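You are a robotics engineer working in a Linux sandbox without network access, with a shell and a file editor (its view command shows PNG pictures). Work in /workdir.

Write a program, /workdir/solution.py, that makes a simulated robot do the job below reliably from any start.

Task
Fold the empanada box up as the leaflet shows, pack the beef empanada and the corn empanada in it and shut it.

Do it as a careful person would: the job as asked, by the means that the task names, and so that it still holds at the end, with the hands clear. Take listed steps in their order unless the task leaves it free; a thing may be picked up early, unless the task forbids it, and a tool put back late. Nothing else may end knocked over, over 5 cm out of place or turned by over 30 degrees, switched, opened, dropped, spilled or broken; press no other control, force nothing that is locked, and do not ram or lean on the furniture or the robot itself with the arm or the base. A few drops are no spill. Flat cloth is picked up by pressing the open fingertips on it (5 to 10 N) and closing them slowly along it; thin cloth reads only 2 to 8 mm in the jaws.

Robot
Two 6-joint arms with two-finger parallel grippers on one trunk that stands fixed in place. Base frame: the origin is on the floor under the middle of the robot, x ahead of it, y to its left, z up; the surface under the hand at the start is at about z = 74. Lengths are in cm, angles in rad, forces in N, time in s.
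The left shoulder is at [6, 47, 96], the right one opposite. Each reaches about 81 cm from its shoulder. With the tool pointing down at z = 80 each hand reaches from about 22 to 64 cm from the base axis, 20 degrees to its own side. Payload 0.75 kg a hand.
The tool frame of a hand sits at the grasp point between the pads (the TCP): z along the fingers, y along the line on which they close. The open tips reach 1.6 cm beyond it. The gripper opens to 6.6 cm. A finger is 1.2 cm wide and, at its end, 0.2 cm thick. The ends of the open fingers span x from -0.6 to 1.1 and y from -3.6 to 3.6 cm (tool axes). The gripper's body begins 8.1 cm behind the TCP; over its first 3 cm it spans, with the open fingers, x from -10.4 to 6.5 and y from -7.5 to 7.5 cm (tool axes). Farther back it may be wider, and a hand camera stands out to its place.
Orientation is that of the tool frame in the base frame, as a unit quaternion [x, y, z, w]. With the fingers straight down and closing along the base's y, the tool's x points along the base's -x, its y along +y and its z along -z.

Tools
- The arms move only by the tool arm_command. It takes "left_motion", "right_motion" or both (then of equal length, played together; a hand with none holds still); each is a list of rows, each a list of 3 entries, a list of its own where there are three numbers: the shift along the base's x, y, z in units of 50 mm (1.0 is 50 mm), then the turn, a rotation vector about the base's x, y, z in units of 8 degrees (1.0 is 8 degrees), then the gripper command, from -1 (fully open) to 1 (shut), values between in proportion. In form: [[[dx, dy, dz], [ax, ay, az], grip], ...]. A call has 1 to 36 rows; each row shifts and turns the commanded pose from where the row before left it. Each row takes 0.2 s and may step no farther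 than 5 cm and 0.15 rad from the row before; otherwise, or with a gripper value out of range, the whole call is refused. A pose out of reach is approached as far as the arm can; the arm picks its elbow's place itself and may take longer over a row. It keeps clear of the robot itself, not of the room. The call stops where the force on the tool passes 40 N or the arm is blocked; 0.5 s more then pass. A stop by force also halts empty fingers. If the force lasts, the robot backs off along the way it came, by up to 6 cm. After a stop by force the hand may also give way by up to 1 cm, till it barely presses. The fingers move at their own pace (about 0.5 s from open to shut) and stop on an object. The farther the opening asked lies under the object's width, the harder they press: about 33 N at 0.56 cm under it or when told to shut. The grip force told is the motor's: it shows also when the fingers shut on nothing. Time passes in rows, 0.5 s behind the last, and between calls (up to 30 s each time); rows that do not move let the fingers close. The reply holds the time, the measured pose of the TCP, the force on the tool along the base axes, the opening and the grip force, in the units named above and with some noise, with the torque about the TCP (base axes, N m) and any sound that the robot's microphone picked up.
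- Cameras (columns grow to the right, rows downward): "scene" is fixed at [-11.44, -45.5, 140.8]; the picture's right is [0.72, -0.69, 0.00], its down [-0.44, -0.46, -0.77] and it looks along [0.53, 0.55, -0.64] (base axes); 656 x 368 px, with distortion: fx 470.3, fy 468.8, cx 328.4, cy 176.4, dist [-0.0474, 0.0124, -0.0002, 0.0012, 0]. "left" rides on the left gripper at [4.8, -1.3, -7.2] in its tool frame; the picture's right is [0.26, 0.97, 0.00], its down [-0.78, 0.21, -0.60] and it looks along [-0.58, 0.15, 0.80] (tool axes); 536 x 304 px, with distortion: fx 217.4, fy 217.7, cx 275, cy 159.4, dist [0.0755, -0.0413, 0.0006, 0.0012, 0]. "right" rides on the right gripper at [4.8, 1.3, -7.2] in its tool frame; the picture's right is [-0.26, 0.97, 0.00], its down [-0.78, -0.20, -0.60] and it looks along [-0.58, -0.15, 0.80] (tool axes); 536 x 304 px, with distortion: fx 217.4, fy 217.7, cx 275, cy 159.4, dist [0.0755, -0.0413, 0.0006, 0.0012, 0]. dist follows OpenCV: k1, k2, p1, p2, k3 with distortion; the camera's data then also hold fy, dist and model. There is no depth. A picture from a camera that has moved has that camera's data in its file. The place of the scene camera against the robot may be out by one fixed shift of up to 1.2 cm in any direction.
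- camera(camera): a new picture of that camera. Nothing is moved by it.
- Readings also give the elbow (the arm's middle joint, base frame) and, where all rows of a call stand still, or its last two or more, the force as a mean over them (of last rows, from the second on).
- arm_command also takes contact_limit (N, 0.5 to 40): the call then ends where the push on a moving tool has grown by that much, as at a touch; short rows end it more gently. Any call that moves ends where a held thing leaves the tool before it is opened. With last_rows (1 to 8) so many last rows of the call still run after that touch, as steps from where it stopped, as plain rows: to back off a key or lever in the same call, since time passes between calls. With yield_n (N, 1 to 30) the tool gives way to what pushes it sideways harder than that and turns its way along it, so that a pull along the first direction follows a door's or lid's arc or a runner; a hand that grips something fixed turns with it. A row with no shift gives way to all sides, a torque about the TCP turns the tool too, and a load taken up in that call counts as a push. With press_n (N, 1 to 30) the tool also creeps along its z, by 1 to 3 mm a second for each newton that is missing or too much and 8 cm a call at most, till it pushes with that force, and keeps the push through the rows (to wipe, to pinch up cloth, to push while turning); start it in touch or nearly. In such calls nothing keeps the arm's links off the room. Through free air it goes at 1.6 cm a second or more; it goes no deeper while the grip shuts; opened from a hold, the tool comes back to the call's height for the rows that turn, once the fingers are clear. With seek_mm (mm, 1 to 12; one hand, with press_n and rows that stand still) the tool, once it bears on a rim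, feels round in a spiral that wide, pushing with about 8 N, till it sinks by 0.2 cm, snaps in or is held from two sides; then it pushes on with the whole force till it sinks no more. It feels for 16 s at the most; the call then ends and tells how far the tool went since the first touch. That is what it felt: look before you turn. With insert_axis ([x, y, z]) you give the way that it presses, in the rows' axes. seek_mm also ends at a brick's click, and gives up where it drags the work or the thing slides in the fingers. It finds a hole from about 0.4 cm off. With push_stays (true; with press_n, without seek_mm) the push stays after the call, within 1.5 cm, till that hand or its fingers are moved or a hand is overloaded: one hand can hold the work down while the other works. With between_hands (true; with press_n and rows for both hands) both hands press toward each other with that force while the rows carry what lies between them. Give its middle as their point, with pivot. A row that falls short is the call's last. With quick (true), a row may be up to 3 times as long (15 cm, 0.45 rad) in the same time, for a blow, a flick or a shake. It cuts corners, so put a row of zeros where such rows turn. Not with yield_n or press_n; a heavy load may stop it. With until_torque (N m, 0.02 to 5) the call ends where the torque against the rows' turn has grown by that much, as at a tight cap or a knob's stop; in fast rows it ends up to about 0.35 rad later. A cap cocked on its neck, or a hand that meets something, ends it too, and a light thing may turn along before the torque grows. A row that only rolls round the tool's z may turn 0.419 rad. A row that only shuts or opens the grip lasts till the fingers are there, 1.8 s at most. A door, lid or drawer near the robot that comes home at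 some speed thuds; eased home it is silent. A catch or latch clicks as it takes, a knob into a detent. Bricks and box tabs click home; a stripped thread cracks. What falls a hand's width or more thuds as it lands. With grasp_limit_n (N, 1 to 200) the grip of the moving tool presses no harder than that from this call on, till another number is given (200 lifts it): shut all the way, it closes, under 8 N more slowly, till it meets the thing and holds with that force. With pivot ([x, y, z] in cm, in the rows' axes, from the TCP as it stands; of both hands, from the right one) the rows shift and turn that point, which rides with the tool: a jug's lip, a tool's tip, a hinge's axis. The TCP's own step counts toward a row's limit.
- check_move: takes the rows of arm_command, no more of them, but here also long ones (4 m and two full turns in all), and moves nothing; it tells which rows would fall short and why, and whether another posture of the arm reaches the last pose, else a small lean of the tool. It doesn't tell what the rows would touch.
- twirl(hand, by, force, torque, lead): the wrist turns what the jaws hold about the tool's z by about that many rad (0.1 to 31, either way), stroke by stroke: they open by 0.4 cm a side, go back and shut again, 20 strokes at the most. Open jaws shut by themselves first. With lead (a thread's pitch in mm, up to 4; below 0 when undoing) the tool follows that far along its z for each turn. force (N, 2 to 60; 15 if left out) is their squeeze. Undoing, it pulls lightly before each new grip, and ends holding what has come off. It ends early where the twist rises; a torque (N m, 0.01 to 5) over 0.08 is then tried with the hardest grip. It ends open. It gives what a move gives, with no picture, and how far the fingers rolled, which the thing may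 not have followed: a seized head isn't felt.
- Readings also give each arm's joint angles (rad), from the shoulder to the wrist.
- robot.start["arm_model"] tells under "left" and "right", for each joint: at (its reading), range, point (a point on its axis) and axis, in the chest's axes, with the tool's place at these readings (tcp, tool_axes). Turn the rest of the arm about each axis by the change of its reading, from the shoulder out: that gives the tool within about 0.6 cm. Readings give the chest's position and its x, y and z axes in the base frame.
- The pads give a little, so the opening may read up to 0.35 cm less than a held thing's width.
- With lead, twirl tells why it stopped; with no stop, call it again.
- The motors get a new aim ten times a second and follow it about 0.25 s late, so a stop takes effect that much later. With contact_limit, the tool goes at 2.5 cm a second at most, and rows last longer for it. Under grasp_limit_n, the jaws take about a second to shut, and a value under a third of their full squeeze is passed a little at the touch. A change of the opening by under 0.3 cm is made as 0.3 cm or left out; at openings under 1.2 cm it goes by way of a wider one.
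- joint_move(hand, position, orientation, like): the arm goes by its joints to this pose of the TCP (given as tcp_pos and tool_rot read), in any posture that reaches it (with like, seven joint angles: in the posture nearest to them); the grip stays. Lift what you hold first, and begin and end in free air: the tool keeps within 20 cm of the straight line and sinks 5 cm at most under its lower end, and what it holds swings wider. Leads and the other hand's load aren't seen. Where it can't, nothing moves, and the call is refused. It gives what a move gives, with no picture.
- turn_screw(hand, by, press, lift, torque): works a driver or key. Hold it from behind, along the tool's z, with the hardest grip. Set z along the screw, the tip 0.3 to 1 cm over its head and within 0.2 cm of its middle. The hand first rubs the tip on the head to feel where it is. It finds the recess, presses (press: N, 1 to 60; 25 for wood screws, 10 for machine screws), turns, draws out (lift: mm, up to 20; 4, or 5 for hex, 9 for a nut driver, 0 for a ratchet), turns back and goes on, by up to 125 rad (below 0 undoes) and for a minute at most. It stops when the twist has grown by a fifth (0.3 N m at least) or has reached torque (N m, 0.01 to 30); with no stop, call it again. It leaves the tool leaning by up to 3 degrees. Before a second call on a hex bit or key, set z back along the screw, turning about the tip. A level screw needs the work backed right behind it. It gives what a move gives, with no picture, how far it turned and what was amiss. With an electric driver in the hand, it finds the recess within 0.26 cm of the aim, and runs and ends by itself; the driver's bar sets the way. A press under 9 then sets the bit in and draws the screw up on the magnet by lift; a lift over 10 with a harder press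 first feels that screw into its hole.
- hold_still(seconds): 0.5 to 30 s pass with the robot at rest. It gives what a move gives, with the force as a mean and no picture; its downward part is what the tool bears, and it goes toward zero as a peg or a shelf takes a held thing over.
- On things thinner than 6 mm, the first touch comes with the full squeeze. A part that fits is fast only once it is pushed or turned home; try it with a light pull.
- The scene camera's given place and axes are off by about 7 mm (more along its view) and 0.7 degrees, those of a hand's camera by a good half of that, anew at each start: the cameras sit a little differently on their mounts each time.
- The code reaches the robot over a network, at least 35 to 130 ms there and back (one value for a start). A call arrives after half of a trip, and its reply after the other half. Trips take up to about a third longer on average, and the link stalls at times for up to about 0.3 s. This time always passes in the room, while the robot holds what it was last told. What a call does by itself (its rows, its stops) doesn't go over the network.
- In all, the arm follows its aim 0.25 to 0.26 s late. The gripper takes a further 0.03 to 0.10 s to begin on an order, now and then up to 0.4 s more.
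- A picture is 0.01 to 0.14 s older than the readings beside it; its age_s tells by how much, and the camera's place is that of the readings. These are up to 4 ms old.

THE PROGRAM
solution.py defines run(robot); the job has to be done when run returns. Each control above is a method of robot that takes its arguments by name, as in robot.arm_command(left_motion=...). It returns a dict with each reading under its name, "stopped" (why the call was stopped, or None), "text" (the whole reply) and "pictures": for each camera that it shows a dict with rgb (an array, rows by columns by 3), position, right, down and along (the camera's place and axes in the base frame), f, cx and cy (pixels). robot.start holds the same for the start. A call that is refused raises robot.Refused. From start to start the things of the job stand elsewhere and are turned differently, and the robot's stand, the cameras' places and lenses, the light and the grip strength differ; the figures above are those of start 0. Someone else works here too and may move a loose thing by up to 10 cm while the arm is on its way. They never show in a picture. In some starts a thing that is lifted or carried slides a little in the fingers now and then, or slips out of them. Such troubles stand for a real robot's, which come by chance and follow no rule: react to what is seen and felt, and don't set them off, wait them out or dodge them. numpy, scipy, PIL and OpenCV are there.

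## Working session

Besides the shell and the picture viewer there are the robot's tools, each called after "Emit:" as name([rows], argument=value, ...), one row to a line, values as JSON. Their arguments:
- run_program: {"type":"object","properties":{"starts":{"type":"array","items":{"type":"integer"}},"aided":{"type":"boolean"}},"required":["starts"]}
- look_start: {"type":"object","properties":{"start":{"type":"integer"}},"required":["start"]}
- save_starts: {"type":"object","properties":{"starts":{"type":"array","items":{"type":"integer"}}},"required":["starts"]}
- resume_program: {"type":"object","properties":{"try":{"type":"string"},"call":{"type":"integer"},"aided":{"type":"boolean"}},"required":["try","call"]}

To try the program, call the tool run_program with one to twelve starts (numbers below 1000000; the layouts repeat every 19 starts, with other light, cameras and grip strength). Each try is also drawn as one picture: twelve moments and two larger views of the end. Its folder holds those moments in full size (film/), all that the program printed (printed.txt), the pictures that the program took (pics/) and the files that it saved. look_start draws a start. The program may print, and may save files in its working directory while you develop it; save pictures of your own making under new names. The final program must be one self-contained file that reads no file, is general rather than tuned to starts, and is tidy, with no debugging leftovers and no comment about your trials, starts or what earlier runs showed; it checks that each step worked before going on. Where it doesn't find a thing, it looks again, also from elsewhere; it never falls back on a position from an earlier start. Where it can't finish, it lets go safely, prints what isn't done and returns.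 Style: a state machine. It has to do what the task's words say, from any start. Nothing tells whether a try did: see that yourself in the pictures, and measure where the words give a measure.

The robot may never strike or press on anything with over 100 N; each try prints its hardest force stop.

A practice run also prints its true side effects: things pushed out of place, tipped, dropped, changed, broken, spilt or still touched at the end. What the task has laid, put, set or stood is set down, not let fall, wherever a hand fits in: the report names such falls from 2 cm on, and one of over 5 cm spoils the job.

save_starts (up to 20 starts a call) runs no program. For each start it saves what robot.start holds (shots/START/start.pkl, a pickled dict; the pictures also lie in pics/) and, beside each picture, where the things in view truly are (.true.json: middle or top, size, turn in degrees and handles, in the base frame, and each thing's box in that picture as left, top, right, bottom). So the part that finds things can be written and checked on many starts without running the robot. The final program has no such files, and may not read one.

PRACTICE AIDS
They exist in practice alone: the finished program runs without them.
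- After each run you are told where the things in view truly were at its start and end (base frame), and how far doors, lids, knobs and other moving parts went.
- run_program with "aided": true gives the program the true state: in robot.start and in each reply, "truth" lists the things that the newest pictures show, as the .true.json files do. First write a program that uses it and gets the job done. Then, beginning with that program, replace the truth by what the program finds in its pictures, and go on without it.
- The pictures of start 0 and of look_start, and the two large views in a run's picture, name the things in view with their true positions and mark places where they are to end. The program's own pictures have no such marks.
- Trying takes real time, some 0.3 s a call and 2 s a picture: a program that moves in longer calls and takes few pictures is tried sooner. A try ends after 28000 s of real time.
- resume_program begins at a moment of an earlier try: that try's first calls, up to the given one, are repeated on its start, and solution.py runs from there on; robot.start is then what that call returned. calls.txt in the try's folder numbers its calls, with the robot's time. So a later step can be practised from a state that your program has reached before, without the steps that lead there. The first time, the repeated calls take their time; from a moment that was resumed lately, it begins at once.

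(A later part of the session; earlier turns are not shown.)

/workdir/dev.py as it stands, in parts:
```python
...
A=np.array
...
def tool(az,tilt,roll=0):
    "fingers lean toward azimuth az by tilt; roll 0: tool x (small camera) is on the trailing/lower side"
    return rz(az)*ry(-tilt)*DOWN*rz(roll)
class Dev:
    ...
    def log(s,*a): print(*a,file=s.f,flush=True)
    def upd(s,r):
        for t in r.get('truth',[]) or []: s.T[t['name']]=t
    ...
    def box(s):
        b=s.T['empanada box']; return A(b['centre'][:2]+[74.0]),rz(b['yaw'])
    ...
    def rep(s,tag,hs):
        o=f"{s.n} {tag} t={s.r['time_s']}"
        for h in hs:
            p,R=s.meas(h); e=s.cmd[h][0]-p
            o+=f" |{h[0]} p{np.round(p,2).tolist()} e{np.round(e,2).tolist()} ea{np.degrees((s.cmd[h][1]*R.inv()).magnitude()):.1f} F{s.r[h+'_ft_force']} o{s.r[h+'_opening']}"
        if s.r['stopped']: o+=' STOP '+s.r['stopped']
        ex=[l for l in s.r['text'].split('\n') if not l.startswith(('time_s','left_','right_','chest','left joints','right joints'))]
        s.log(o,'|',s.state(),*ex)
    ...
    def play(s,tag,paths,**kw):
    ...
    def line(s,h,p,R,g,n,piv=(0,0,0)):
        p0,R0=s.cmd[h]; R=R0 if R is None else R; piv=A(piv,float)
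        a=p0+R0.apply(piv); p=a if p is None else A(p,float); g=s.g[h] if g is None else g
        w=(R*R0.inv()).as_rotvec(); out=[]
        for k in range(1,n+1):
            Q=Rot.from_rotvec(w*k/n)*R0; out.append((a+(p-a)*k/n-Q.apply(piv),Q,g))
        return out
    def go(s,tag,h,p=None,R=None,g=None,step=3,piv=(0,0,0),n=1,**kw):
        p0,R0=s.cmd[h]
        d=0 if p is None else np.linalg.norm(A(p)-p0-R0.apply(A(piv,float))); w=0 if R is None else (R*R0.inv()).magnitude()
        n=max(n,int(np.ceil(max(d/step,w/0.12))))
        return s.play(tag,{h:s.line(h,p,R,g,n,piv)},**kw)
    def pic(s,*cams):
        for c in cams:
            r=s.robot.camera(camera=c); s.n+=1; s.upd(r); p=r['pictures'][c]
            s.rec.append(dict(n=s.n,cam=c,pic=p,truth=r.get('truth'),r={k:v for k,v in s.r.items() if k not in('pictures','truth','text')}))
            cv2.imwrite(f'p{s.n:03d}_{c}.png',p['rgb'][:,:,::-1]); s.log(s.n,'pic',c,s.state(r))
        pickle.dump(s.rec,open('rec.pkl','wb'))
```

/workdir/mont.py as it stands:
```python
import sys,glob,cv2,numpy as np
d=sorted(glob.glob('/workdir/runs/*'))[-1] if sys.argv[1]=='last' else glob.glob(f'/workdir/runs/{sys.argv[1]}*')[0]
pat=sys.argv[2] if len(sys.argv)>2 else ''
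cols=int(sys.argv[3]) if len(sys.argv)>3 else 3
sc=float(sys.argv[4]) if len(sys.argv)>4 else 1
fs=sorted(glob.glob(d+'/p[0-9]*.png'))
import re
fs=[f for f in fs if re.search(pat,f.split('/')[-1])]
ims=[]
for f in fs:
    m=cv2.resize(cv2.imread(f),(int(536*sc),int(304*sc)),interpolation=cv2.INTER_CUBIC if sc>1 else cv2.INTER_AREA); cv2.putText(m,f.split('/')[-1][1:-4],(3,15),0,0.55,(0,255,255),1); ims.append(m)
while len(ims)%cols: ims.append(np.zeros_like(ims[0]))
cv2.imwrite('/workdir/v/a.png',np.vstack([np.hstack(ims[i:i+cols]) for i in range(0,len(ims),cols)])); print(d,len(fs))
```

```bash
cd /workdir; cat $(ls -d runs/* | tail -1)/log.txt; python3 mont.py last '00[1-6]|01[4-7]'
```

```text
1 L above t=3.0 |l p[35.49, 8.86, 82.21] e[0.31, 0.08, -0.71] ea1.3 F[0.3, -0.8, 2.0] o0.0 | box [35.9, 8.4, 74.1] y9 t0 
2 R above t=5.2 |r p[39.31, -13.57, 81.73] e[0.04, 0.21, -0.5] ea0.7 F[0.9, 1.0, 2.3] o6.6 | box [35.9, 8.4, 74.1] y9 t0 
3 pic scene box [35.9, 8.4, 74.1] y9 t0 
4 pic left box [35.9, 8.4, 74.1] y9 t0 
5 pic right box [35.9, 8.4, 74.1] y9 t0 
6 L z2 t=7.2 |l p[35.54, 8.81, 78.14] e[0.26, 0.13, -0.64] ea1.6 F[0.4, -0.6, 1.8] o0.0 | box [35.9, 8.4, 74.1] y9 t0 
7 L z1 t=8.2 |l p[35.52, 8.88, 77.13] e[0.28, 0.06, -0.63] ea1.6 F[0.5, -0.7, 1.0] o0.0 | box [35.9, 8.4, 74.1] y9 t0 
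8 L z0.5 t=9.2 |l p[35.48, 8.89, 76.56] e[0.32, 0.05, -0.56] ea1.7 F[-1.0, -0.3, 2.8] o0.0 | box [35.9, 8.4, 74.1] y9 t0 
9 L z0 t=10.2 |l p[35.48, 8.92, 76.14] e[0.32, 0.02, -0.64] ea1.7 F[-0.5, -0.5, 2.0] o0.0 | box [35.9, 8.4, 74.1] y9 t0 
10 L z-0.5 t=11.2 |l p[35.52, 8.87, 75.92] e[0.28, 0.07, -0.92] ea1.8 F[-1.6, 1.0, 6.9] o0.0 | box [35.9, 8.4, 74.1] y9 t0 
11 L z-1 t=12.2 |l p[35.59, 8.72, 75.89] e[0.21, 0.22, -1.39] ea1.7 F[-2.6, 5.2, 14.7] o0.0 | box [36.0, 8.3, 74.1] y9 t0 
12 L z-1.5 t=13.2 |l p[35.72, 8.63, 75.91] e[0.08, 0.31, -1.91] ea1.9 F[-5.7, 8.1, 23.0] o0.0 | box [36.1, 8.2, 74.1] y10 t0 
13 L zero t=14.2 |l p[35.73, 8.62, 75.91] e[0.07, 0.32, -1.91] ea2.1 F[-7.5, 8.9, 22.9] o0.0 | box [36.2, 8.1, 74.1] y10 t0 
14 L zero t=15.2 |l p[35.74, 8.61, 75.91] e[0.06, 0.33, -1.91] ea2.1 F[-7.0, 8.4, 22.5] o0.0 | box [36.2, 8.1, 74.1] y10 t0 
15 pic scene box [36.2, 8.1, 74.1] y10 t0 
16 pic left box [36.2, 8.1, 74.1] y10 t0 
17 pic right box [36.2, 8.1, 74.1] y10 t0 
18 L drag t=17.0 |l p[35.53, 9.19, 75.92] e[-0.04, 1.72, -1.92] ea3.0 F[2.6, -8.0, 12.0] o0.0 | box [36.1, 8.7, 74.1] y9 t0 
19 pic scene box [36.1, 8.7, 74.1] y9 t0 
20 L back t=18.5 |l p[35.96, 8.9, 75.92] e[-0.16, 0.04, -1.92] ea2.0 F[-9.3, 9.9, 23.7] o0.0 | box [36.4, 8.4, 74.1] y10 t0 
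21 pic scene box [36.4, 8.4, 74.1] y10 t0 
/workdir/runs/003_start7 6
```

View /workdir/v/a.png

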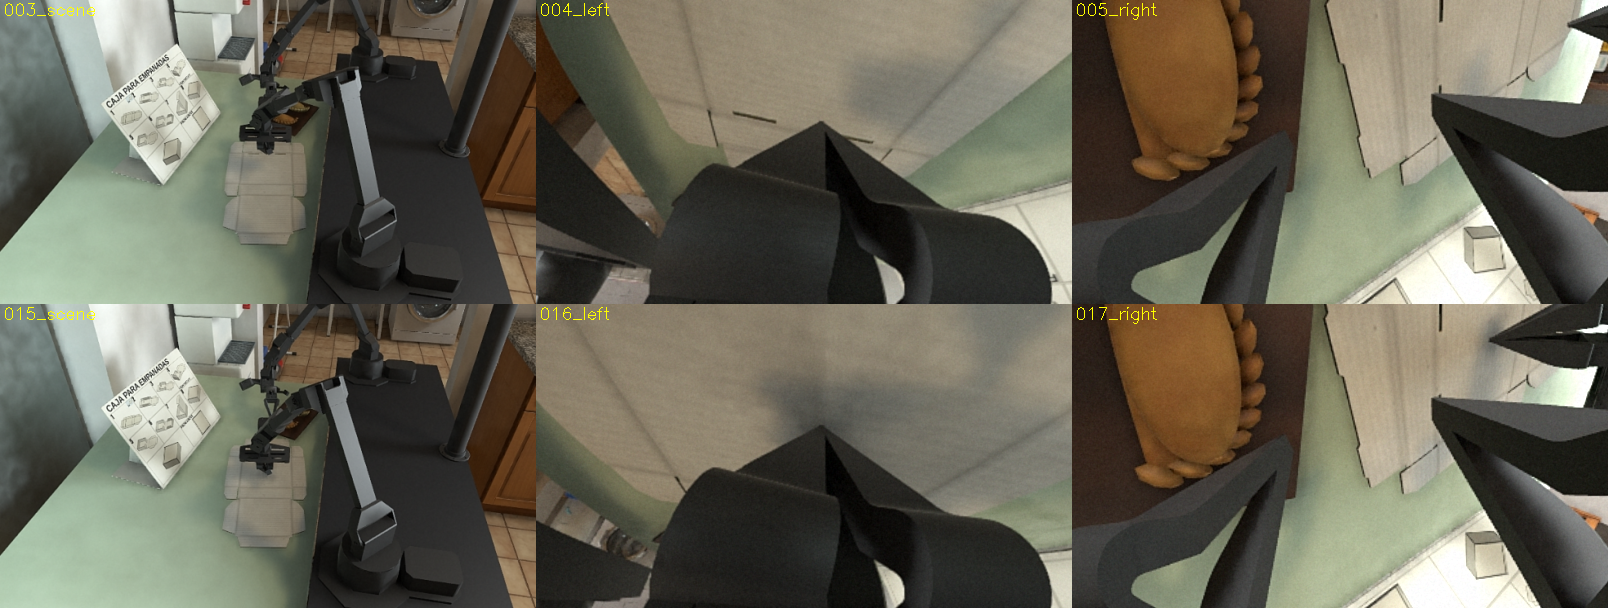

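```bash
cd /workdir; cat > solution.py <<'E'
import sys; sys.path.insert(0,'/workdir')
from dev import *
def run(robot):
    d=Dev(robot); c,B=d.box(); yaw=d.T['empanada box']['yaw']
    P=lambda x,y,z:c+B.apply([x,y,z]); TIP=(0,0,1.6); LOW=(0,-3.4,1.6)
    d.go('L above','left',P(0,3,6),tool(-80,20),1,piv=TIP)
    d.go('R above','right',P(0,-19,6),tool(yaw+90,45,90),-1,piv=LOW)
    d.go('L down','left',P(0,3,-1.0),piv=TIP,step=1)
    for z in (2,0.5,0,-0.4): d.go(f'R z{z}','right',P(0,-19,z),piv=LOW,step=1,n=2)
    d.pic('right','left')
    for y in (-18,-17.5,-17,-16.5,-16):
        d.go(f'R y{y}','right',P(0,y,-0.4),piv=LOW,step=0.3)
    d.pic('right','left')
    for y,z in ((-16,0.2),(-15.9,0.8),(-15.5,1.5),(-15,2.5)):
        d.go(f'R y{y} z{z}','right',P(0,y,z),piv=LOW,step=0.3)
    d.pic('right','left')
E
```

```text
(no output)
```

Emit:
run_program(starts=[7], aided=true)

```text
start 7: the program ran to its end; ended at 26 s after 22 calls; force stops 2, the hardest at 40 N; side effects: none; picture: runs/004_start7/film.png
truly, at the start (base frame, cm): empanada box middle [35.9, 8.4, 74.1], turned 9.0 degrees; beef empanada middle [34.5, -17.4, 76.1], turned -12.0 degrees; empanada box inside top [35.9, 8.6, 74.3], turned 9.0 degrees; corn empanada middle [31.2, -26.9, 76.1], turned -27.0 degrees; serving board middle [32.8, -22.1, 74.4], turned -19.0 degrees; empanada box back wall middle [34.3, 18.2, 74.1], turned to -0.0 degrees (shut 90.0, open 0.0); empanada box left side middle [25.6, 6.7, 74.1], turned to 0.0 degrees (shut 90.0, open 0.0); empanada box left back ear middle [24.0, 16.5, 74.1], turned to 0.0 degrees (shut 90.0, open 0.0); empanada box right side middle [46.2, 10.1, 74.1], turned to 0.0 degrees (shut 90.0, open 0.0); empanada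 box right back ear middle [44.6, 19.9, 74.1], turned to 0.0 degrees (shut 90.0, open 0.0); empanada box front wall middle [37.5, -1.4, 74.1], turned to -0.0 degrees (shut 90.0, open 0.0); empanada box lid middle [32.8, 27.5, 74.1], turned to 0.0 degrees (shut 90.0, open 0.0); empanada box left front ear middle [27.3, -3.3, 74.1], turned to -0.0 degrees (shut 90.0, open 0.0); empanada box wall top middle [38.0, -3.9, 74.1], turned to -0.0 degrees (shut 90.0, open 0.0); empanada box left lid wing middle [23.4, 26.2, 74.1], turned to 0.0 degrees (shut 90.0, open 0.0); empanada box inner wall middle [38.4, -6.4, 74.1], turned to 0.0 degrees (shut 90.0, open 0.0)
truly, at the end (base frame, cm): empanada box middle [35.7, 10.2, 74.2], turned 8.0 degrees; beef empanada middle [34.5, -17.4, 76.1], turned -12.0 degrees; empanada box inside top [35.7, 10.4, 74.3], turned 8.0 degrees; corn empanada middle [31.2, -26.9, 76.1], turned -27.0 degrees; empanada box inner wall middle [37.8, -4.7, 74.2], turned to 0.0 degrees (shut 90.0, open 0.0); empanada box wall top middle [37.4, -2.2, 74.1], turned to 0.0 degrees (shut 90.0, open 0.0); empanada box front wall middle [37.0, 0.4, 74.2], turned to -0.0 degrees (shut 90.0, open 0.0); empanada box back wall middle [34.3, 20.1, 74.2], turned to 0.0 degrees (shut 90.0, open 0.0); empanada box right side middle [46.0, 11.7, 74.2], turned to 0.0 degrees (shut 90.0, open 0.0); empanada box left side middle [25.4, 8.8, 74.2], turned to 0.0 degrees (shut 90.0, open 0.0); empanada box left front ear middle [26.8, -1.3, 74.2], turned to 0.0 degrees (shut 90.0, open 0.0); empanada box right back ear middle [44.6, 21.4, 74.2], turned to 0.0 degrees (shut 90.0, open 0.0); empanada box right front ear middle [47.4, 1.6, 74.2], turned to 0.1 degrees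 (shut 90.0, open 0.0); empanada box left back ear middle [24.0, 18.6, 74.2], turned to 0.0 degrees (shut 90.0, open 0.0); serving board middle [32.8, -22.1, 74.4], turned -19.0 degrees; empanada box lid middle [33.0, 29.4, 74.1], turned to -0.0 degrees (shut 90.0, open 0.0)
truly, parts that move: empanada box back wall turns from 90 (shut) to 0 (open) degrees: -0 at the start, -0 to -0 on the way, 0 at the end; empanada box left side turns from 90 (shut) to 0 (open) degrees: 0 at the start, 0 to 0 on the way, 0 at the end; empanada box left back ear turns from 90 (shut) to 0 (open) degrees: 0 at the start, 0 to 0 on the way, 0 at the end; empanada box right side turns from 90 (shut) to 0 (open) degrees: 0 at the start, 0 to 0 on the way, 0 at the end; empanada box right back ear turns from 90 (shut) to 0 (open) degrees: 0 at the start, 0 to 0 on the way, 0 at the end; empanada box front wall turns from 90 (shut) to 0 (open) degrees: -0 at the start, -0 to -0 on the way, -0 at the end; empanada box lid turns from 90 (shut) to 0 (open) degrees: 0 at the start, 0 to 0 on the way, -0 at the end; empanada box left front ear turns from 90 (shut) to 0 (open) degrees: -0 at the start, -0 to -0 on the way, 0 at the end
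```

```bash
cd /workdir; cat $(ls -d runs/* | tail -1)/log.txt; python3 mont.py last '' 2
```

```text
1 L above t=3.0 |l p[35.14, 11.81, 82.26] e[0.2, 0.09, -0.76] ea1.5 F[0.4, -0.7, 2.0] o0.0 | box [35.9, 8.4, 74.1] y9 t0 
2 R above t=5.4 |r p[38.71, -9.45, 83.94] e[-0.04, 0.34, -0.4] ea0.9 F[0.0, -0.2, 1.9] o6.6 | box [35.9, 8.4, 74.1] y9 t0 
3 L down t=7.6 |l p[35.15, 11.71, 75.92] e[0.19, 0.19, -1.42] ea1.7 F[-4.2, 5.1, 17.6] o0.0 | box [36.0, 8.3, 74.1] y9 t0 
4 R z2 t=9.0 |r p[38.6, -9.26, 80.03] e[0.07, 0.15, -0.49] ea0.8 F[0.4, -0.1, 1.8] o6.6 | box [36.1, 8.2, 74.1] y9 t0 
5 R z0.5 t=10.1 |r p[38.46, -9.34, 78.39] e[0.21, 0.23, -0.35] ea0.8 F[-1.0, -0.8, 2.6] o6.6 | box [36.1, 8.2, 74.1] y9 t0 
6 R z0 t=11.1 |r p[38.5, -9.37, 78.32] e[0.17, 0.26, -0.78] ea1.0 F[-5.7, -8.0, 12.3] o6.56 | box [36.1, 8.2, 74.1] y9 t0 
7 R z-0.4 t=12.1 |r p[38.53, -9.4, 78.3] e[0.14, 0.29, -1.16] ea1.3 F[-8.9, -12.7, 19.2] o6.52 | box [36.1, 8.2, 74.1] y9 t0 
8 pic right box [36.1, 8.2, 74.1] y9 t0 
9 pic left box [36.1, 8.2, 74.1] y9 t0 
10 R y-18 t=13.7 |r p[38.57, -9.36, 78.3] e[-0.05, 1.24, -1.16] ea1.9 F[-15.5, -22.3, 27.0] o6.53 | box [36.1, 8.2, 74.1] y9 t0 
11 R y-17.5 t=14.7 |r p[38.61, -9.31, 78.35] e[-0.17, 1.68, -1.21] ea2.2 F[0.2, -0.1, 1.4] o6.57 STOP stopped in row 2 (right hand): the force on the tool passed its limit at 40 N (the readings are from after the stop); the commanded pose is now the measured one | box [36.1, 8.2, 74.1] y9 t0  stops so far: 1, the hardest at 40 N stopped in row 2 (right hand): the force on the tool passed its limit at 40 N (the readings are from after the stop); the commanded pose is now the measured one
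12 R y-17 t=17.4 |r p[39.34, -8.65, 78.4] e[-0.86, 1.48, -1.25] ea1.4 F[-0.7, 0.5, 1.7] o6.56 STOP stopped in row 9 (right hand): the force on the tool passed its limit at 40 N (the readings are from after the stop); the commanded pose is now the measured one | box [36.1, 8.2, 74.1] y9 t0  stops so far: 2, the hardest at 40 N stopped in row 9 (right hand): the force on the tool passed its limit at 40 N (the readings are from after the stop); the commanded pose is now the measured one
13 R y-16.5 t=19.8 |r p[39.53, -8.37, 78.39] e[-1.08, 1.66, -1.23] ea1.2 F[-12.2, -23.3, 24.3] o6.56 | box [36.1, 8.2, 74.2] y9 t0  stops so far: 2, the hardest at 40 N
14 R y-16 t=20.8 |r p[39.83, -8.02, 78.39] e[-1.46, 1.8, -1.23] ea2.0 F[-12.0, -24.4, 25.9] o6.56 | box [36.1, 8.2, 74.2] y9 t0  stops so far: 2, the hardest at 40 N
15 pic right box [36.1, 8.2, 74.2] y9 t0 
16 pic left box [36.1, 8.2, 74.2] y9 t0 
17 R y-16 z0.2 t=22.2 |r p[38.99, -6.43, 78.4] e[-0.62, 0.21, -0.64] ea1.0 F[-0.7, -2.2, 6.3] o6.54 | box [35.8, 9.8, 74.2] y8 t0  stops so far: 2, the hardest at 40 N
18 R y-15.9 z0.8 t=23.4 |r p[38.99, -6.41, 78.39] e[-0.63, 0.29, -0.03] ea0.9 F[2.2, 0.7, 2.2] o6.54 | box [35.8, 9.8, 74.2] y8 t0  stops so far: 2, the hardest at 40 N
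19 R y-15.5 z1.5 t=24.6 |r p[38.77, -6.46, 78.4] e[-0.47, 0.74, 0.66] ea1.0 F[1.9, -1.2, -1.1] o6.59 | box [35.8, 9.8, 74.2] y8 t0  stops so far: 2, the hardest at 40 N
20 R y-15 z2.5 t=26.0 |r p[37.9, -5.77, 78.83] e[0.32, 0.54, 1.23] ea1.5 F[0.2, -0.3, -2.3] o6.6 | box [35.7, 10.2, 74.2] y8 t0  stops so far: 2, the hardest at 40 N
21 pic right box [35.7, 10.2, 74.2] y8 t0 
22 pic left box [35.7, 10.2, 74.2] y8 t0 
/workdir/runs/004_start7 6
```

View /workdir/v/a.png

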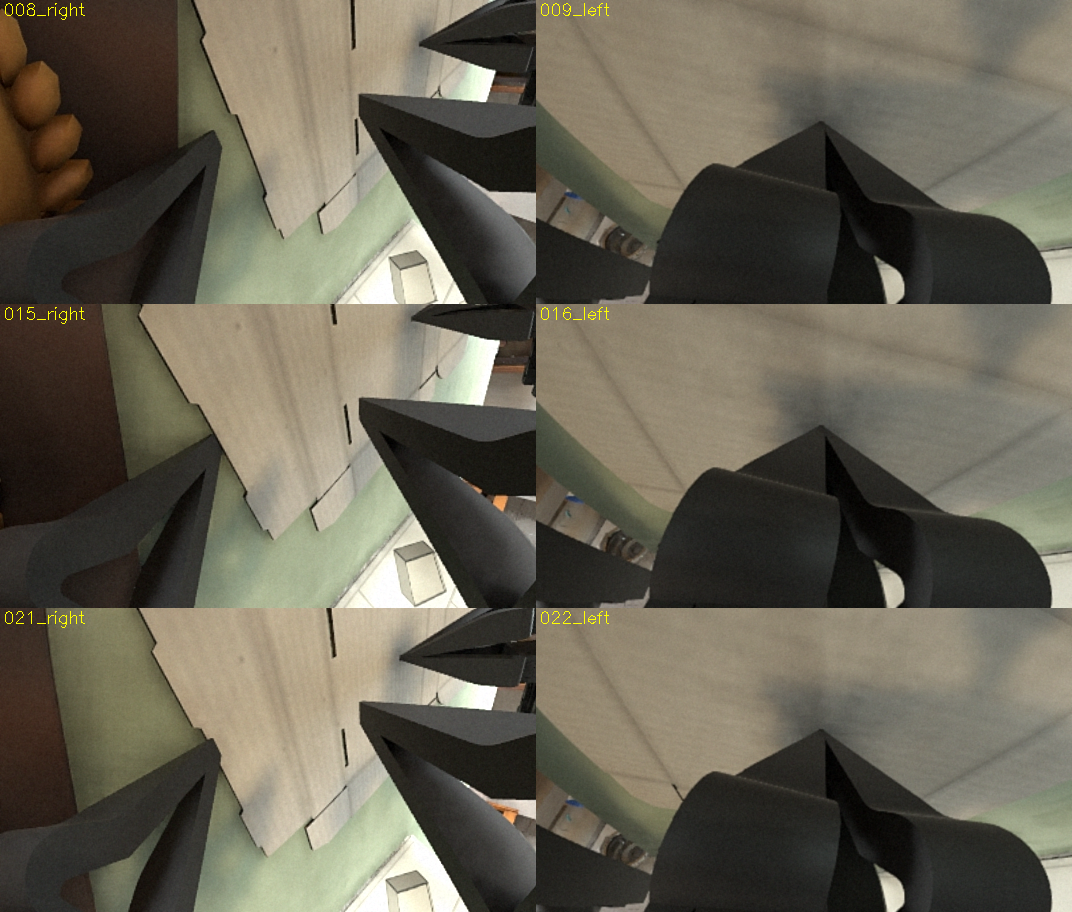

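```bash
cd /workdir
cat > kin.py <<'E'
import numpy as np
from scipy.spatial.transform import Rotation as Rot
SIG={'left':-1.0,'right':1.0}
L1,L2,L3,OFF=30.586,30.0,19.98,0.1962
def Rz(a): c,s=np.cos(a),np.sin(a); return np.array([[c,-s,0],[s,c,0],[0,0,1.]])
def Ry(a): c,s=np.cos(a),np.sin(a); return np.array([[c,0,s],[0,1.,0],[-s,0,c]])
def Rx(a): c,s=np.cos(a),np.sin(a); return np.array([[1.,0,0],[0,c,-s],[0,s,c]])
def shoulder(h): return np.array([6.01,-47*SIG[h],96.0])
def chain(h,q):
    s=SIG[h]; R0=Rz(s*q[0]); S=shoulder(h)
    E=S+R0@Ry(q[1]+OFF)[:,2]*L1; R2=R0@Ry(q[1]+q[2]); W=E+R2[:,2]*L2
    R3=R2@Rz(s*q[3]); R4=R3@Ry(q[4]); R=R4@Rz(s*q[5])
    return W+R[:,2]*L3,R,[S,S,E,W,W,W],[np.array([0,0,s]),R0[:,1],R0[:,1],s*R2[:,2],R3[:,1],s*R[:,2]]
def fk(h,q): return chain(h,q)[:2]
def jac(h,q,pt=None):
    p,R,P,Ax=chain(h,q); p=p if pt is None else p+R@pt
    return np.array([np.r_[np.cross(a,p-o),a] for o,a in zip(P,Ax)]).T
def ik(h,p,R,like=None):
    s=SIG[h]; w=p-R[:,2]*L3-shoulder(h); psi=np.arctan2(w[1],w[0]); r=np.hypot(w[0],w[1]); d=np.hypot(r,w[2])
    if d>L1+L2-1e-6: return None
    a=np.arctan2(r,w[2]); u=a-np.arccos((L1**2+d*d-L2**2)/(2*L1*d)); f=a+np.arccos((L2**2+d*d-L1**2)/(2*L2*d))
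    M=(Rz(psi)@Ry(f)).T@R
    q4=np.arccos(np.clip(M[2,2],-1,1)); q3=np.arctan2(M[1,2],M[0,2]); q5=np.arctan2(M[2,1],-M[2,0])
    q=np.array([s*psi,u-OFF,f-u+OFF,s*q3,q4,s*q5])
    if like is not None:
        wrap=lambda x:(x+np.pi)%(2*np.pi)-np.pi
        o=q.copy(); o[3]=wrap(o[3]+np.pi); o[4]=-o[4]; o[5]=wrap(o[5]+np.pi)
        q=min((q,o),key=lambda c:np.abs(wrap(c-like)).sum())
    return q
def qread(r,h): return np.delete(np.array(r[h+'_joint angles'],float),2)
E
python3 - <<'E'
import pickle,sys
sys.path.insert(0,'/workdir')
from kin import *
for i in (0,3,7,12):
    s=pickle.load(open(f'/workdir/shots/{i}/start.pkl','rb'))
    for h in SIG:
        m=s['arm_model'][h]; q=np.delete(m['at'],2); p,R=fk(h,q)
        print(i,h,np.round(p-s[h+'_tcp_pos'],3),np.round(np.abs(R.T-np.array(m['tool_axes'])).max(),4),np.round(ik(h,np.array(s[h+'_tcp_pos']),Rot.from_quat(s[h+'_tool_rot']).as_matrix())-q,4),s['chest position'],m['point'][1])
E
cat > solution.py <<'E'
import sys; sys.path.insert(0,'/workdir')
from dev import *
from kin import *
def run(robot):
    d=Dev(robot); rng=np.random.default_rng(1); out=[]
    H=('left','right')
    def step(qs,n):
        paths={}
        for h in H:
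            p,R=fk(h,qs[h]); paths[h]=d.line(h,p,Rot.from_matrix(R),-1,n)
        d.play('m',paths); out.append((dict(qs),n,{k:v for k,v in d.r.items() if k not in('pictures','truth','text')}))
    for base in ({'left':([36,16,88],tool(-50,10)),'right':([36,-16,88],tool(50,10))},{'left':([42,10,86],tool(-80,40,90)),'right':([42,-10,88],tool(80,40,90))},{'left':([30,30,88],tool(-50,0,-60)),'right':([30,-30,88],tool(50,0,60))}):
        q0={h:ik(h,A(base[h][0],float),base[h][1].as_matrix()) for h in H}
        step(q0,22)
        for k in range(24):
            amp=[0.04,0.015,0.04][k%3]
            step({h:q0[h]+rng.uniform(-amp,amp,6) for h in H},[2,5][k%2])
            if k%6==0: step(out[-1][0],2)
    pickle.dump(out,open('id.pkl','wb'))
E
```

```text
0 left [ 0.004 -0.01  -0.008] 0.0008 [ 0.0009 -0.0003  0.0002 -0.0022  0.0002  0.0017] [0.01, 0.0, 96.0] [6.0, 47.0, 0.0]
0 right [ 0.01   0.008 -0.022] 0.0008 [ 0.0003 -0.0012  0.0011 -0.0005 -0.0008  0.0012] [0.01, 0.0, 96.0] [6.0, -47.0, 0.0]
3 left [ 0.012 -0.004 -0.021] 0.0009 [-0.0001 -0.0019  0.0019  0.0002 -0.002  -0.0003] [-0.01, -0.01, 96.01] [6.0, 47.0, 0.0]
3 right [-0.001  0.024  0.009] 0.0009 [ 0.0004 -0.0037  0.0071 -0.0017 -0.0045  0.0018] [-0.01, -0.01, 96.01] [6.0, -47.0, 0.0]
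7 left [ 0.012 -0.005  0.009] 0.0009 [ 0.0002 -0.0002  0.0006 -0.0002 -0.0001  0.0012] [0.01, 0.01, 95.99] [6.0, 47.0, 0.0]
7 right [ 0.007  0.004 -0.007] 0.0007 [ 0.0003 -0.0007  0.0007 -0.0007 -0.0006  0.0006] [0.01, 0.01, 95.99] [6.0, -47.0, 0.0]
12 left [ 0.007  0.008 -0.021] 0.0008 [ 0.0003  0.0001 -0.0009 -0.      0.001   0.0012] [-0.0, -0.01, 96.01] [6.0, 47.0, 0.0]
12 right [ 0.011 -0.012 -0.001] 0.0009 [ 0.0008  0.     -0.0001 -0.0009  0.      0.0014] [-0.0, -0.01, 96.01] [6.0, -47.0, 0.0]
```

Emit:
run_program(starts=[7,26])

```text
start 7: the program ran to its end; ended at 119 s after 87 calls; force stops 0; side effects: none; picture: runs/005_start7/film.png
truly, at the start (base frame, cm): empanada box middle [35.9, 8.4, 74.1], turned 9.0 degrees; beef empanada middle [34.5, -17.4, 76.1], turned -12.0 degrees; empanada box inside top [35.9, 8.6, 74.3], turned 9.0 degrees; corn empanada middle [31.2, -26.9, 76.1], turned -27.0 degrees; serving board middle [32.8, -22.1, 74.4], turned -19.0 degrees; empanada box back wall middle [34.3, 18.2, 74.1], turned to -0.0 degrees (shut 90.0, open 0.0); empanada box left side middle [25.6, 6.7, 74.1], turned to 0.0 degrees (shut 90.0, open 0.0); empanada box left back ear middle [24.0, 16.5, 74.1], turned to 0.0 degrees (shut 90.0, open 0.0); empanada box right side middle [46.2, 10.1, 74.1], turned to 0.0 degrees (shut 90.0, open 0.0); empanada box right back ear middle [44.6, 19.9, 74.1], turned to 0.0 degrees (shut 90.0, open 0.0); empanada box front wall middle [37.5, -1.4, 74.1], turned to -0.0 degrees (shut 90.0, open 0.0); empanada box lid middle [32.8, 27.5, 74.1], turned to 0.0 degrees (shut 90.0, open 0.0); empanada box left front ear middle [27.3, -3.3, 74.1], turned to -0.0 degrees (shut 90.0,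 open 0.0); empanada box wall top middle [38.0, -3.9, 74.1], turned to -0.0 degrees (shut 90.0, open 0.0); empanada box left lid wing middle [23.4, 26.2, 74.1], turned to 0.0 degrees (shut 90.0, open 0.0); empanada box inner wall middle [38.4, -6.4, 74.1], turned to 0.0 degrees (shut 90.0, open 0.0)
truly, at the end (base frame, cm): empanada box middle [35.9, 8.4, 74.1], turned 9.0 degrees; beef empanada middle [34.5, -17.4, 76.1], turned -12.0 degrees; empanada box inside top [35.9, 8.6, 74.3], turned 9.0 degrees; corn empanada middle [31.2, -26.9, 76.1], turned -27.0 degrees; empanada box inner wall middle [38.4, -6.4, 74.1], turned to 0.0 degrees (shut 90.0, open 0.0); empanada box right side middle [46.2, 10.1, 74.1], turned to 0.0 degrees (shut 90.0, open 0.0); empanada box wall top middle [38.0, -3.9, 74.1], turned to -0.0 degrees (shut 90.0, open 0.0); empanada box front wall middle [37.5, -1.4, 74.1], turned to -0.0 degrees (shut 90.0, open 0.0); empanada box right back ear middle [44.6, 19.9, 74.1], turned to 0.0 degrees (shut 90.0, open 0.0); empanada box right front ear middle [47.8, 0.1, 74.1], turned to -0.0 degrees (shut 90.0, open 0.0); empanada box back wall middle [34.3, 18.2, 74.1], turned to -0.0 degrees (shut 90.0, open 0.0); serving board middle [32.8, -22.1, 74.4], turned -19.0 degrees; empanada box left front ear middle [27.3, -3.3, 74.1], turned to -0.0 degrees (shut 90.0, open 0.0); empanada box left side middle [25.6, 6.7, 74.1], turned to 0.0 degrees (shut 90.0, open 0.0); empanada box right lid wing middle [42.0, 29.3, 74.1], turned to 0.0 degrees (shut 90.0, open 0.0); empanada box lid middle [32.8, 27.5, 74.1], turned to 0.0 degrees (shut 90.0, open 0.0)
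truly, parts that move: empanada box back wall turns from 90 (shut) to 0 (open) degrees: -0 at the start, -0 to -0 on the way, -0 at the end; empanada box left side turns from 90 (shut) to 0 (open) degrees: 0 at the start, 0 to 0 on the way, 0 at the end; empanada box left back ear turns from 90 (shut) to 0 (open) degrees: 0 at the start, 0 to 0 on the way, 0 at the end; empanada box right side turns from 90 (shut) to 0 (open) degrees: 0 at the start, 0 to 0 on the way, 0 at the end; empanada box right back ear turns from 90 (shut) to 0 (open) degrees: 0 at the start, 0 to 0 on the way, 0 at the end; empanada box front wall turns from 90 (shut) to 0 (open) degrees: -0 at the start, -0 to -0 on the way, -0 at the end; empanada box lid turns from 90 (shut) to 0 (open) degrees: 0 at the start, 0 to 0 on the way, 0 at the end; empanada box left front ear turns from 90 (shut) to 0 (open) degrees: -0 at the start, -0 to -0 on the way, -0 at the end

start 26: the program ran to its end; ended at 115 s after 87 calls; force stops 0; side effects: none; picture: runs/005_start26/film.png
truly, at the start (base frame, cm): empanada box middle [35.9, 8.4, 74.1], turned 9.0 degrees; beef empanada middle [34.5, -17.4, 76.1], turned -12.0 degrees; empanada box inside top [35.9, 8.6, 74.3], turned 9.0 degrees; corn empanada middle [31.2, -26.9, 76.1], turned -27.0 degrees; serving board middle [32.8, -22.2, 74.4], turned -19.0 degrees; empanada box back wall middle [34.3, 18.2, 74.1], turned to -0.0 degrees (shut 90.0, open 0.0); empanada box left side middle [25.6, 6.7, 74.1], turned to 0.0 degrees (shut 90.0, open 0.0); empanada box inner wall middle [38.4, -6.4, 74.1], turned to 0.0 degrees (shut 90.0, open 0.0); empanada box left back ear middle [24.1, 16.5, 74.1], turned to 0.0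 degrees (shut 90.0, open 0.0); empanada box wall top middle [38.0, -3.9, 74.1], turned to -0.0 degrees (shut 90.0, open 0.0); empanada box right side middle [46.2, 10.1, 74.1], turned to 0.0 degrees (shut 90.0, open 0.0); empanada box front wall middle [37.5, -1.4, 74.1], turned to -0.0 degrees (shut 90.0, open 0.0); empanada box right back ear middle [44.6, 19.8, 74.1], turned to 0.0 degrees (shut 90.0, open 0.0); empanada box left front ear middle [27.3, -3.3, 74.1], turned to -0.0 degrees (shut 90.0, open 0.0); empanada box lid middle [32.8, 27.5, 74.1], turned to 0.0 degrees (shut 90.0, open 0.0); empanada box right front ear middle [47.8, 0.1, 74.1], turned to -0.0 degrees (shut 90.0, open 0.0)
truly, at the end (base frame, cm): empanada box middle [35.9, 8.4, 74.1], turned 9.0 degrees; beef empanada middle [34.5, -17.4, 76.1], turned -12.0 degrees; empanada box inside top [35.9, 8.6, 74.3], turned 9.0 degrees; corn empanada middle [31.2, -26.9, 76.1], turned -27.0 degrees; empanada box inner wall middle [38.4, -6.4, 74.1], turned to 0.0 degrees (shut 90.0, open 0.0); empanada box right side middle [46.2, 10.1, 74.1], turned to 0.0 degrees (shut 90.0, open 0.0); empanada box wall top middle [38.0, -3.9, 74.1], turned to -0.0 degrees (shut 90.0, open 0.0); empanada box front wall middle [37.5, -1.4, 74.1], turned to -0.0 degrees (shut 90.0, open 0.0); empanada box right back ear middle [44.6, 19.8, 74.1], turned to 0.0 degrees (shut 90.0, open 0.0); empanada box right front ear middle [47.8, 0.1, 74.1], turned to -0.0 degrees (shut 90.0, open 0.0); empanada box back wall middle [34.3, 18.2, 74.1], turned to -0.0 degrees (shut 90.0, open 0.0); serving board middle [32.8, -22.2, 74.4], turned -19.0 degrees; empanada box left front ear middle [27.3, -3.3, 74.1], turned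 to -0.0 degrees (shut 90.0, open 0.0); empanada box left side middle [25.6, 6.7, 74.1], turned to 0.0 degrees (shut 90.0, open 0.0); empanada box right lid wing middle [42.0, 29.3, 74.1], turned to 0.0 degrees (shut 90.0, open 0.0); empanada box lid middle [32.8, 27.5, 74.1], turned to 0.0 degrees (shut 90.0, open 0.0)
truly, parts that move: empanada box back wall turns from 90 (shut) to 0 (open) degrees: -0 at the start, -0 to -0 on the way, -0 at the end; empanada box left side turns from 90 (shut) to 0 (open) degrees: 0 at the start, 0 to 0 on the way, 0 at the end; empanada box inner wall turns from 90 (shut) to 0 (open) degrees: 0 at the start, 0 to 0 on the way, 0 at the end; empanada box left back ear turns from 90 (shut) to 0 (open) degrees: 0 at the start, 0 to 0 on the way, 0 at the end; empanada box wall top turns from 90 (shut) to 0 (open) degrees: -0 at the start, -0 to -0 on the way, -0 at the end; empanada box right side turns from 90 (shut) to 0 (open) degrees: 0 at the start, 0 to 0 on the way, 0 at the end; empanada box front wall turns from 90 (shut) to 0 (open) degrees: -0 at the start, -0 to -0 on the way, -0 at the end; empanada box right back ear turns from 90 (shut) to 0 (open) degrees: 0 at the start, 0 to 0 on the way, 0 at the end
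```

```bash
cd /workdir; cat > id1.py <<'E'
import pickle,glob,cv2
from kin import *
img=np.full((4*230,6*300,3),255,np.uint8)
for a,f in enumerate(sorted(glob.glob('runs/*/id.pkl'))[-2:]):
    o=pickle.load(open(f,'rb'))
    for b,h in enumerate(SIG):
        C=np.array([x[0][h] for x in o]); Q=np.array([qread(x[2],h) for x in o])
        dq=np.diff(Q,axis=0); e=(C-Q)[1:]
        for j in range(6):
            x0,y0=j*300+150,(a*2+b)*230+115
            cv2.line(img,(x0-140,y0),(x0+140,y0),(200,200,200));cv2.line(img,(x0,y0-110),(x0,y0+110),(200,200,200))
            for t in(-.02,-.01,.01,.02): cv2.line(img,(x0-140,int(y0-t*4000)),(x0+140,int(y0-t*4000)),(235,235,235))
            for k in range(len(dq)):
                cv2.circle(img,(int(x0+np.clip(dq[k,j],-.07,.07)*2000),int(y0-e[k,j]*4000)),2,[(255,0,0),(0,160,0),(0,0,255)][min(2,(k+1)//29)],-1)
cv2.imwrite('v/a.png',img)
E
python3 id1.py
```

```text
(no output)
```

View /workdir/v/a.png

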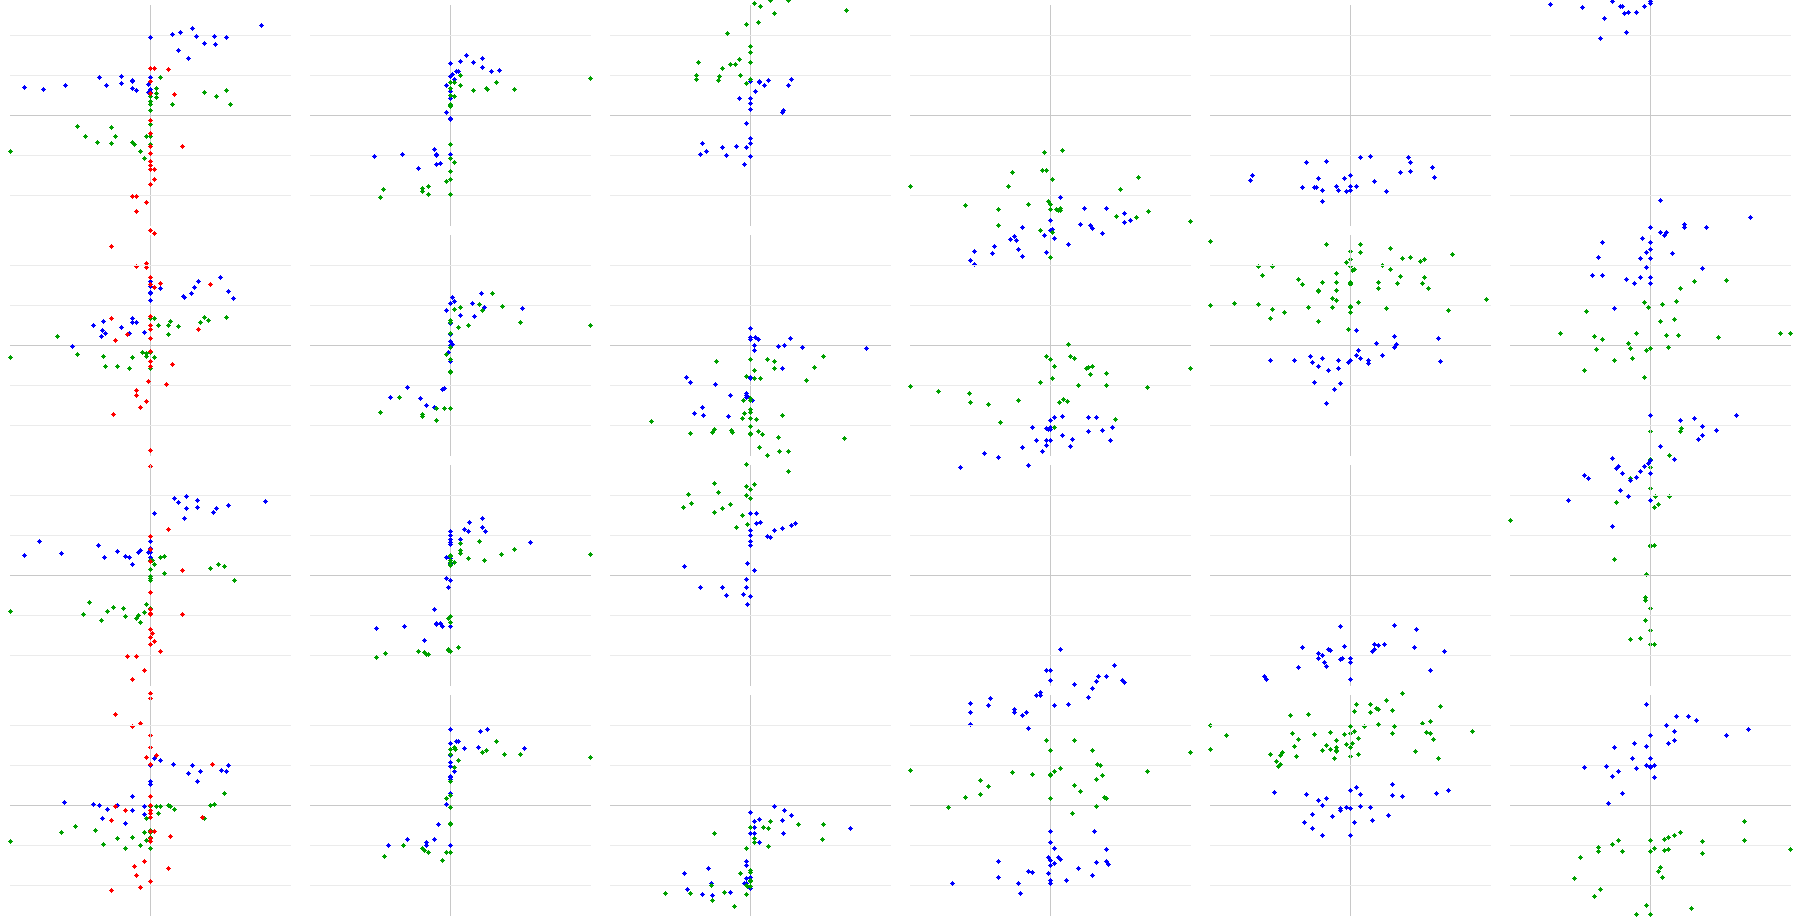

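```bash
cd /workdir; sed -n '1,4p;30,32p;59,61p' runs/005_start7/log.txt | cut -c1-330; python3 - <<'E'
import pickle
from kin import *
np.set_printoptions(precision=3,suppress=True,linewidth=200)
o=pickle.load(open('runs/005_start7/id.pkl','rb'))
for k in (0,1,2,3,4,5,6,29,30,31,58,59): print(k,o[k][1],o[k][0]['left'],o[k][0]['left']-qread(o[k][2],'left'),o[k][0]['right']-qread(o[k][2],'right'))
E
```

```text
1 m t=5.0 |l p[35.9, 15.77, 88.8] e[0.1, 0.23, -0.8] ea1.2 F[0.1, -0.6, 2.1] o6.6 |r p[36.03, -16.12, 88.54] e[-0.03, 0.12, -0.54] ea0.9 F[-0.2, 0.5, 2.8] o6.6 | box? 
2 m t=6.1 |l p[35.81, 15.09, 87.54] e[0.49, -0.21, -0.21] ea1.4 F[-5.3, 3.2, -0.1] o6.6 |r p[35.31, -16.16, 88.32] e[-0.04, 0.19, -0.19] ea1.0 F[1.5, 1.9, 1.3] o6.6 | box? 
3 m t=7.1 |l p[35.83, 15.08, 87.55] e[0.47, -0.2, -0.22] ea1.5 F[-3.4, 2.7, 0.4] o6.6 |r p[35.26, -16.2, 88.27] e[0.01, 0.23, -0.14] ea0.9 F[1.8, 0.6, 0.8] o6.6 | box? 
4 m t=8.7 |l p[36.19, 15.74, 87.59] e[0.23, 0.18, 0.25] ea1.6 F[3.2, -4.4, -1.8] o6.6 |r p[35.94, -16.35, 88.3] e[0.26, -0.13, -0.21] ea1.1 F[1.8, 0.7, 1.3] o6.6 | box? 
30 m t=45.7 |l p[41.31, 10.03, 86.11] e[0.69, -0.03, -0.11] ea2.7 F[-4.2, 3.7, 0.8] o6.6 |r p[41.8, -9.9, 88.35] e[0.2, -0.1, -0.35] ea0.9 F[1.1, 1.2, 1.7] o6.6 | box? 
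31 m t=46.7 |l p[42.49, 9.89, 86.0] e[0.28, -0.43, -0.13] ea2.8 F[-3.7, 3.8, 1.3] o6.6 |r p[42.15, -9.82, 86.78] e[0.19, 0.4, -0.02] ea0.8 F[-3.5, -4.4, 1.4] o6.6 | box? 
32 m t=47.8 |l p[42.51, 9.86, 86.01] e[0.26, -0.4, -0.14] ea2.7 F[-4.1, 4.2, 0.6] o6.6 |r p[42.15, -9.8, 86.77] e[0.19, 0.38, -0.01] ea0.8 F[-3.2, -2.5, 1.3] o6.6 | box? 
59 m t=82.3 |l p[41.48, 10.24, 86.65] e[-11.48, 19.76, 1.35] ea178.8 F[0.5, -2.6, -1.7] o6.6 |r p[40.87, -11.05, 86.16] e[-10.87, -18.95, 1.84] ea36.6 F[4.5, 3.4, -2.1] o6.6 | box?  left hand out of reach, approached as far as the arm can: row 1 (row 1: joint 6 at its end (1 is at the shoulder); short by 0.8 cm and 0.105 rad)
60 m t=83.3 |l p[40.98, 10.37, 86.63] e[-11.94, 19.9, 0.87] ea179.2 F[4.8, -4.3, -0.5] o6.6 |r p[39.44, -10.52, 85.65] e[-11.17, -18.92, 1.17] ea36.9 F[2.3, 0.8, 0.5] o6.6 | box? 
61 m t=84.3 |l p[40.95, 10.38, 86.64] e[-11.91, 19.89, 0.86] ea179.2 F[3.9, -3.6, -0.4] o6.6 |r p[39.42, -10.53, 85.63] e[-11.15, -18.91, 1.19] ea36.9 F[1.1, 1.1, -0.6] o6.6 | box? 
0 22 [ 0.796  0.279  1.835  0.018  0.853 -0.087] [ 0.004  0.012  0.011 -0.026 -0.02   0.018] [ 0.005  0.014 -0.003 -0.006 -0.004 -0.   ]
1 2 [ 0.797  0.315  1.807  0.054  0.838 -0.094] [ 0.006  0.008 -0.005 -0.026 -0.022  0.025] [ 0.01   0.007 -0.004 -0.018 -0.003  0.012]
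2 2 [ 0.797  0.315  1.807  0.054  0.838 -0.094] [ 0.006  0.008 -0.003 -0.026 -0.022  0.025] [ 0.01   0.007 -0.006 -0.017 -0.001  0.012]
3 5 [ 0.791  0.288  1.829  0.016  0.842 -0.09 ] [ 0.006 -0.012  0.009 -0.033 -0.013  0.029] [-0.     0.007 -0.004 -0.015 -0.002  0.025]
4 2 [ 0.833  0.297  1.839 -0.     0.826 -0.05 ] [ 0.016 -0.001  0.01  -0.035 -0.019  0.036] [ 0.01  -0.009 -0.002 -0.014 -0.004  0.021]
5 5 [ 0.759  0.281  1.832 -0.017  0.864 -0.059] [ 0.005 -0.009  0.001 -0.034 -0.014  0.028] [ 0.011  0.003 -0.001 -0.02  -0.003  0.01 ]
6 2 [ 0.785  0.289  1.841  0.026  0.844 -0.078] [ 0.014 -0.001  0.01  -0.023 -0.02   0.02 ] [-0.002  0.01  -0.018 -0.009  0.004  0.003]
29 22 [ 0.625  0.452  1.808  0.983  0.568 -3.113] [-0.009  0.005  0.016  0.088 -0.038 -0.101] [-0.009  0.012 -0.007  0.013  0.014 -0.011]
30 2 [ 0.639  0.468  1.781  0.945  0.534 -3.076] [ 0.004  0.004  0.018  0.092 -0.045 -0.098] [-0.     0.013 -0.019  0.007  0.013 -0.012]
31 2 [ 0.639  0.468  1.781  0.945  0.534 -3.076] [ 0.004  0.004  0.02   0.093 -0.045 -0.098] [-0.     0.013 -0.019  0.007  0.015 -0.012]
58 22 [ 0.616 -0.016  2.235 -0.     0.923  0.791] [-0.009 -0.456  0.453 -0.876  0.293  3.807] [-0.007 -0.442  0.42  -0.862  0.302  0.653]
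59 2 [ 0.635 -0.017  2.258 -0.011  0.926  0.78 ] [ 0.01  -0.453  0.474 -0.868  0.272  3.796] [-0.003 -0.409  0.414 -0.817  0.316  0.608]
```

```bash
cd /workdir; python3 - <<'E'
s=open('dev.py').read()
s+='''    def jm(s,h,p,R,like=None):
        kw={} if like is None else dict(like=np.insert(like,2,0).tolist())
        s.r=s.robot.joint_move(hand=h,position=[float(x) for x in p],orientation=R.as_quat().tolist(),**kw); s.n+=1; s.upd(s.r)
        s.cmd[h]=(A(p,float),R); s.rep('jm',[h])
'''
open('dev.py','w').write(s)
E
cat > solution.py <<'E'
import sys; sys.path.insert(0,'/workdir')
from dev import *
from kin import *
def run(robot):
    d=Dev(robot); rng=np.random.default_rng(1); out=[]
    H=('left','right')
    def step(qs,n):
        paths={}
        for h in H:
            p,R=fk(h,qs[h]); paths[h]=d.line(h,p,Rot.from_matrix(R),-1,n)
        d.play('m',paths); out.append((dict(qs),n,{k:v for k,v in d.r.items() if k not in('pictures','truth','text')}))
    for base in ({'left':([36,16,90],tool(-50,10)),'right':([36,-16,90],tool(50,10))},{'left':([42,14,88],tool(-80,35,-90)),'right':([42,-8,88],tool(80,35,90))},{'left':([30,28,92],tool(-50,0,-60)),'right':([30,-28,92],tool(50,0,60))}):
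        q0={h:ik(h,A(base[h][0],float),base[h][1].as_matrix()) for h in H}
        for h in H: d.jm(h,*base[h],like=q0[h])
        step(q0,2); d.pic('left','right')
        for k in range(24):
            amp=[0.04,0.02,0.04][k%3]
            step({h:q0[h]+rng.uniform(-amp,amp,6) for h in H},[2,5][k%2])
            if k%6==0: step(out[-1][0],2)
    pickle.dump(out,open('id.pkl','wb'))
    c,B=d.box()
    d.jm('right',[30,-35,100],tool(30,0))
    for k,(off,az,t,roll) in enumerate([((0,4,26),-50,0,0),((0,4,20),-50,15,-60),((0,8,22),-50,-10,60),((5,14,18),-70,25,-90),((-4,0,16),-60,20,0),((2,10,24),-20,10,120),((0,22,20),0,0,0),((0,22,14),0,0,180-60)]):
        d.jm('left',c+A(off),tool(az,t,roll)); d.pic('left','scene') if k%3==0 else d.pic('left')
    d.jm('left',[30,45,100],tool(-30,0))
    for k,(off,az,t,roll) in enumerate([((0,-6,26),50,10,0),((0,-6,20),50,15,60),((0,-8,22),50,5,-60),((3,-10,18),70,25,90),((-4,-4,16),60,20,0),((0,0,24),70,35,0)]):
        d.jm('right',c+A(off),tool(az,t,roll)); d.pic('right')
E
```

```text
(no output)
```

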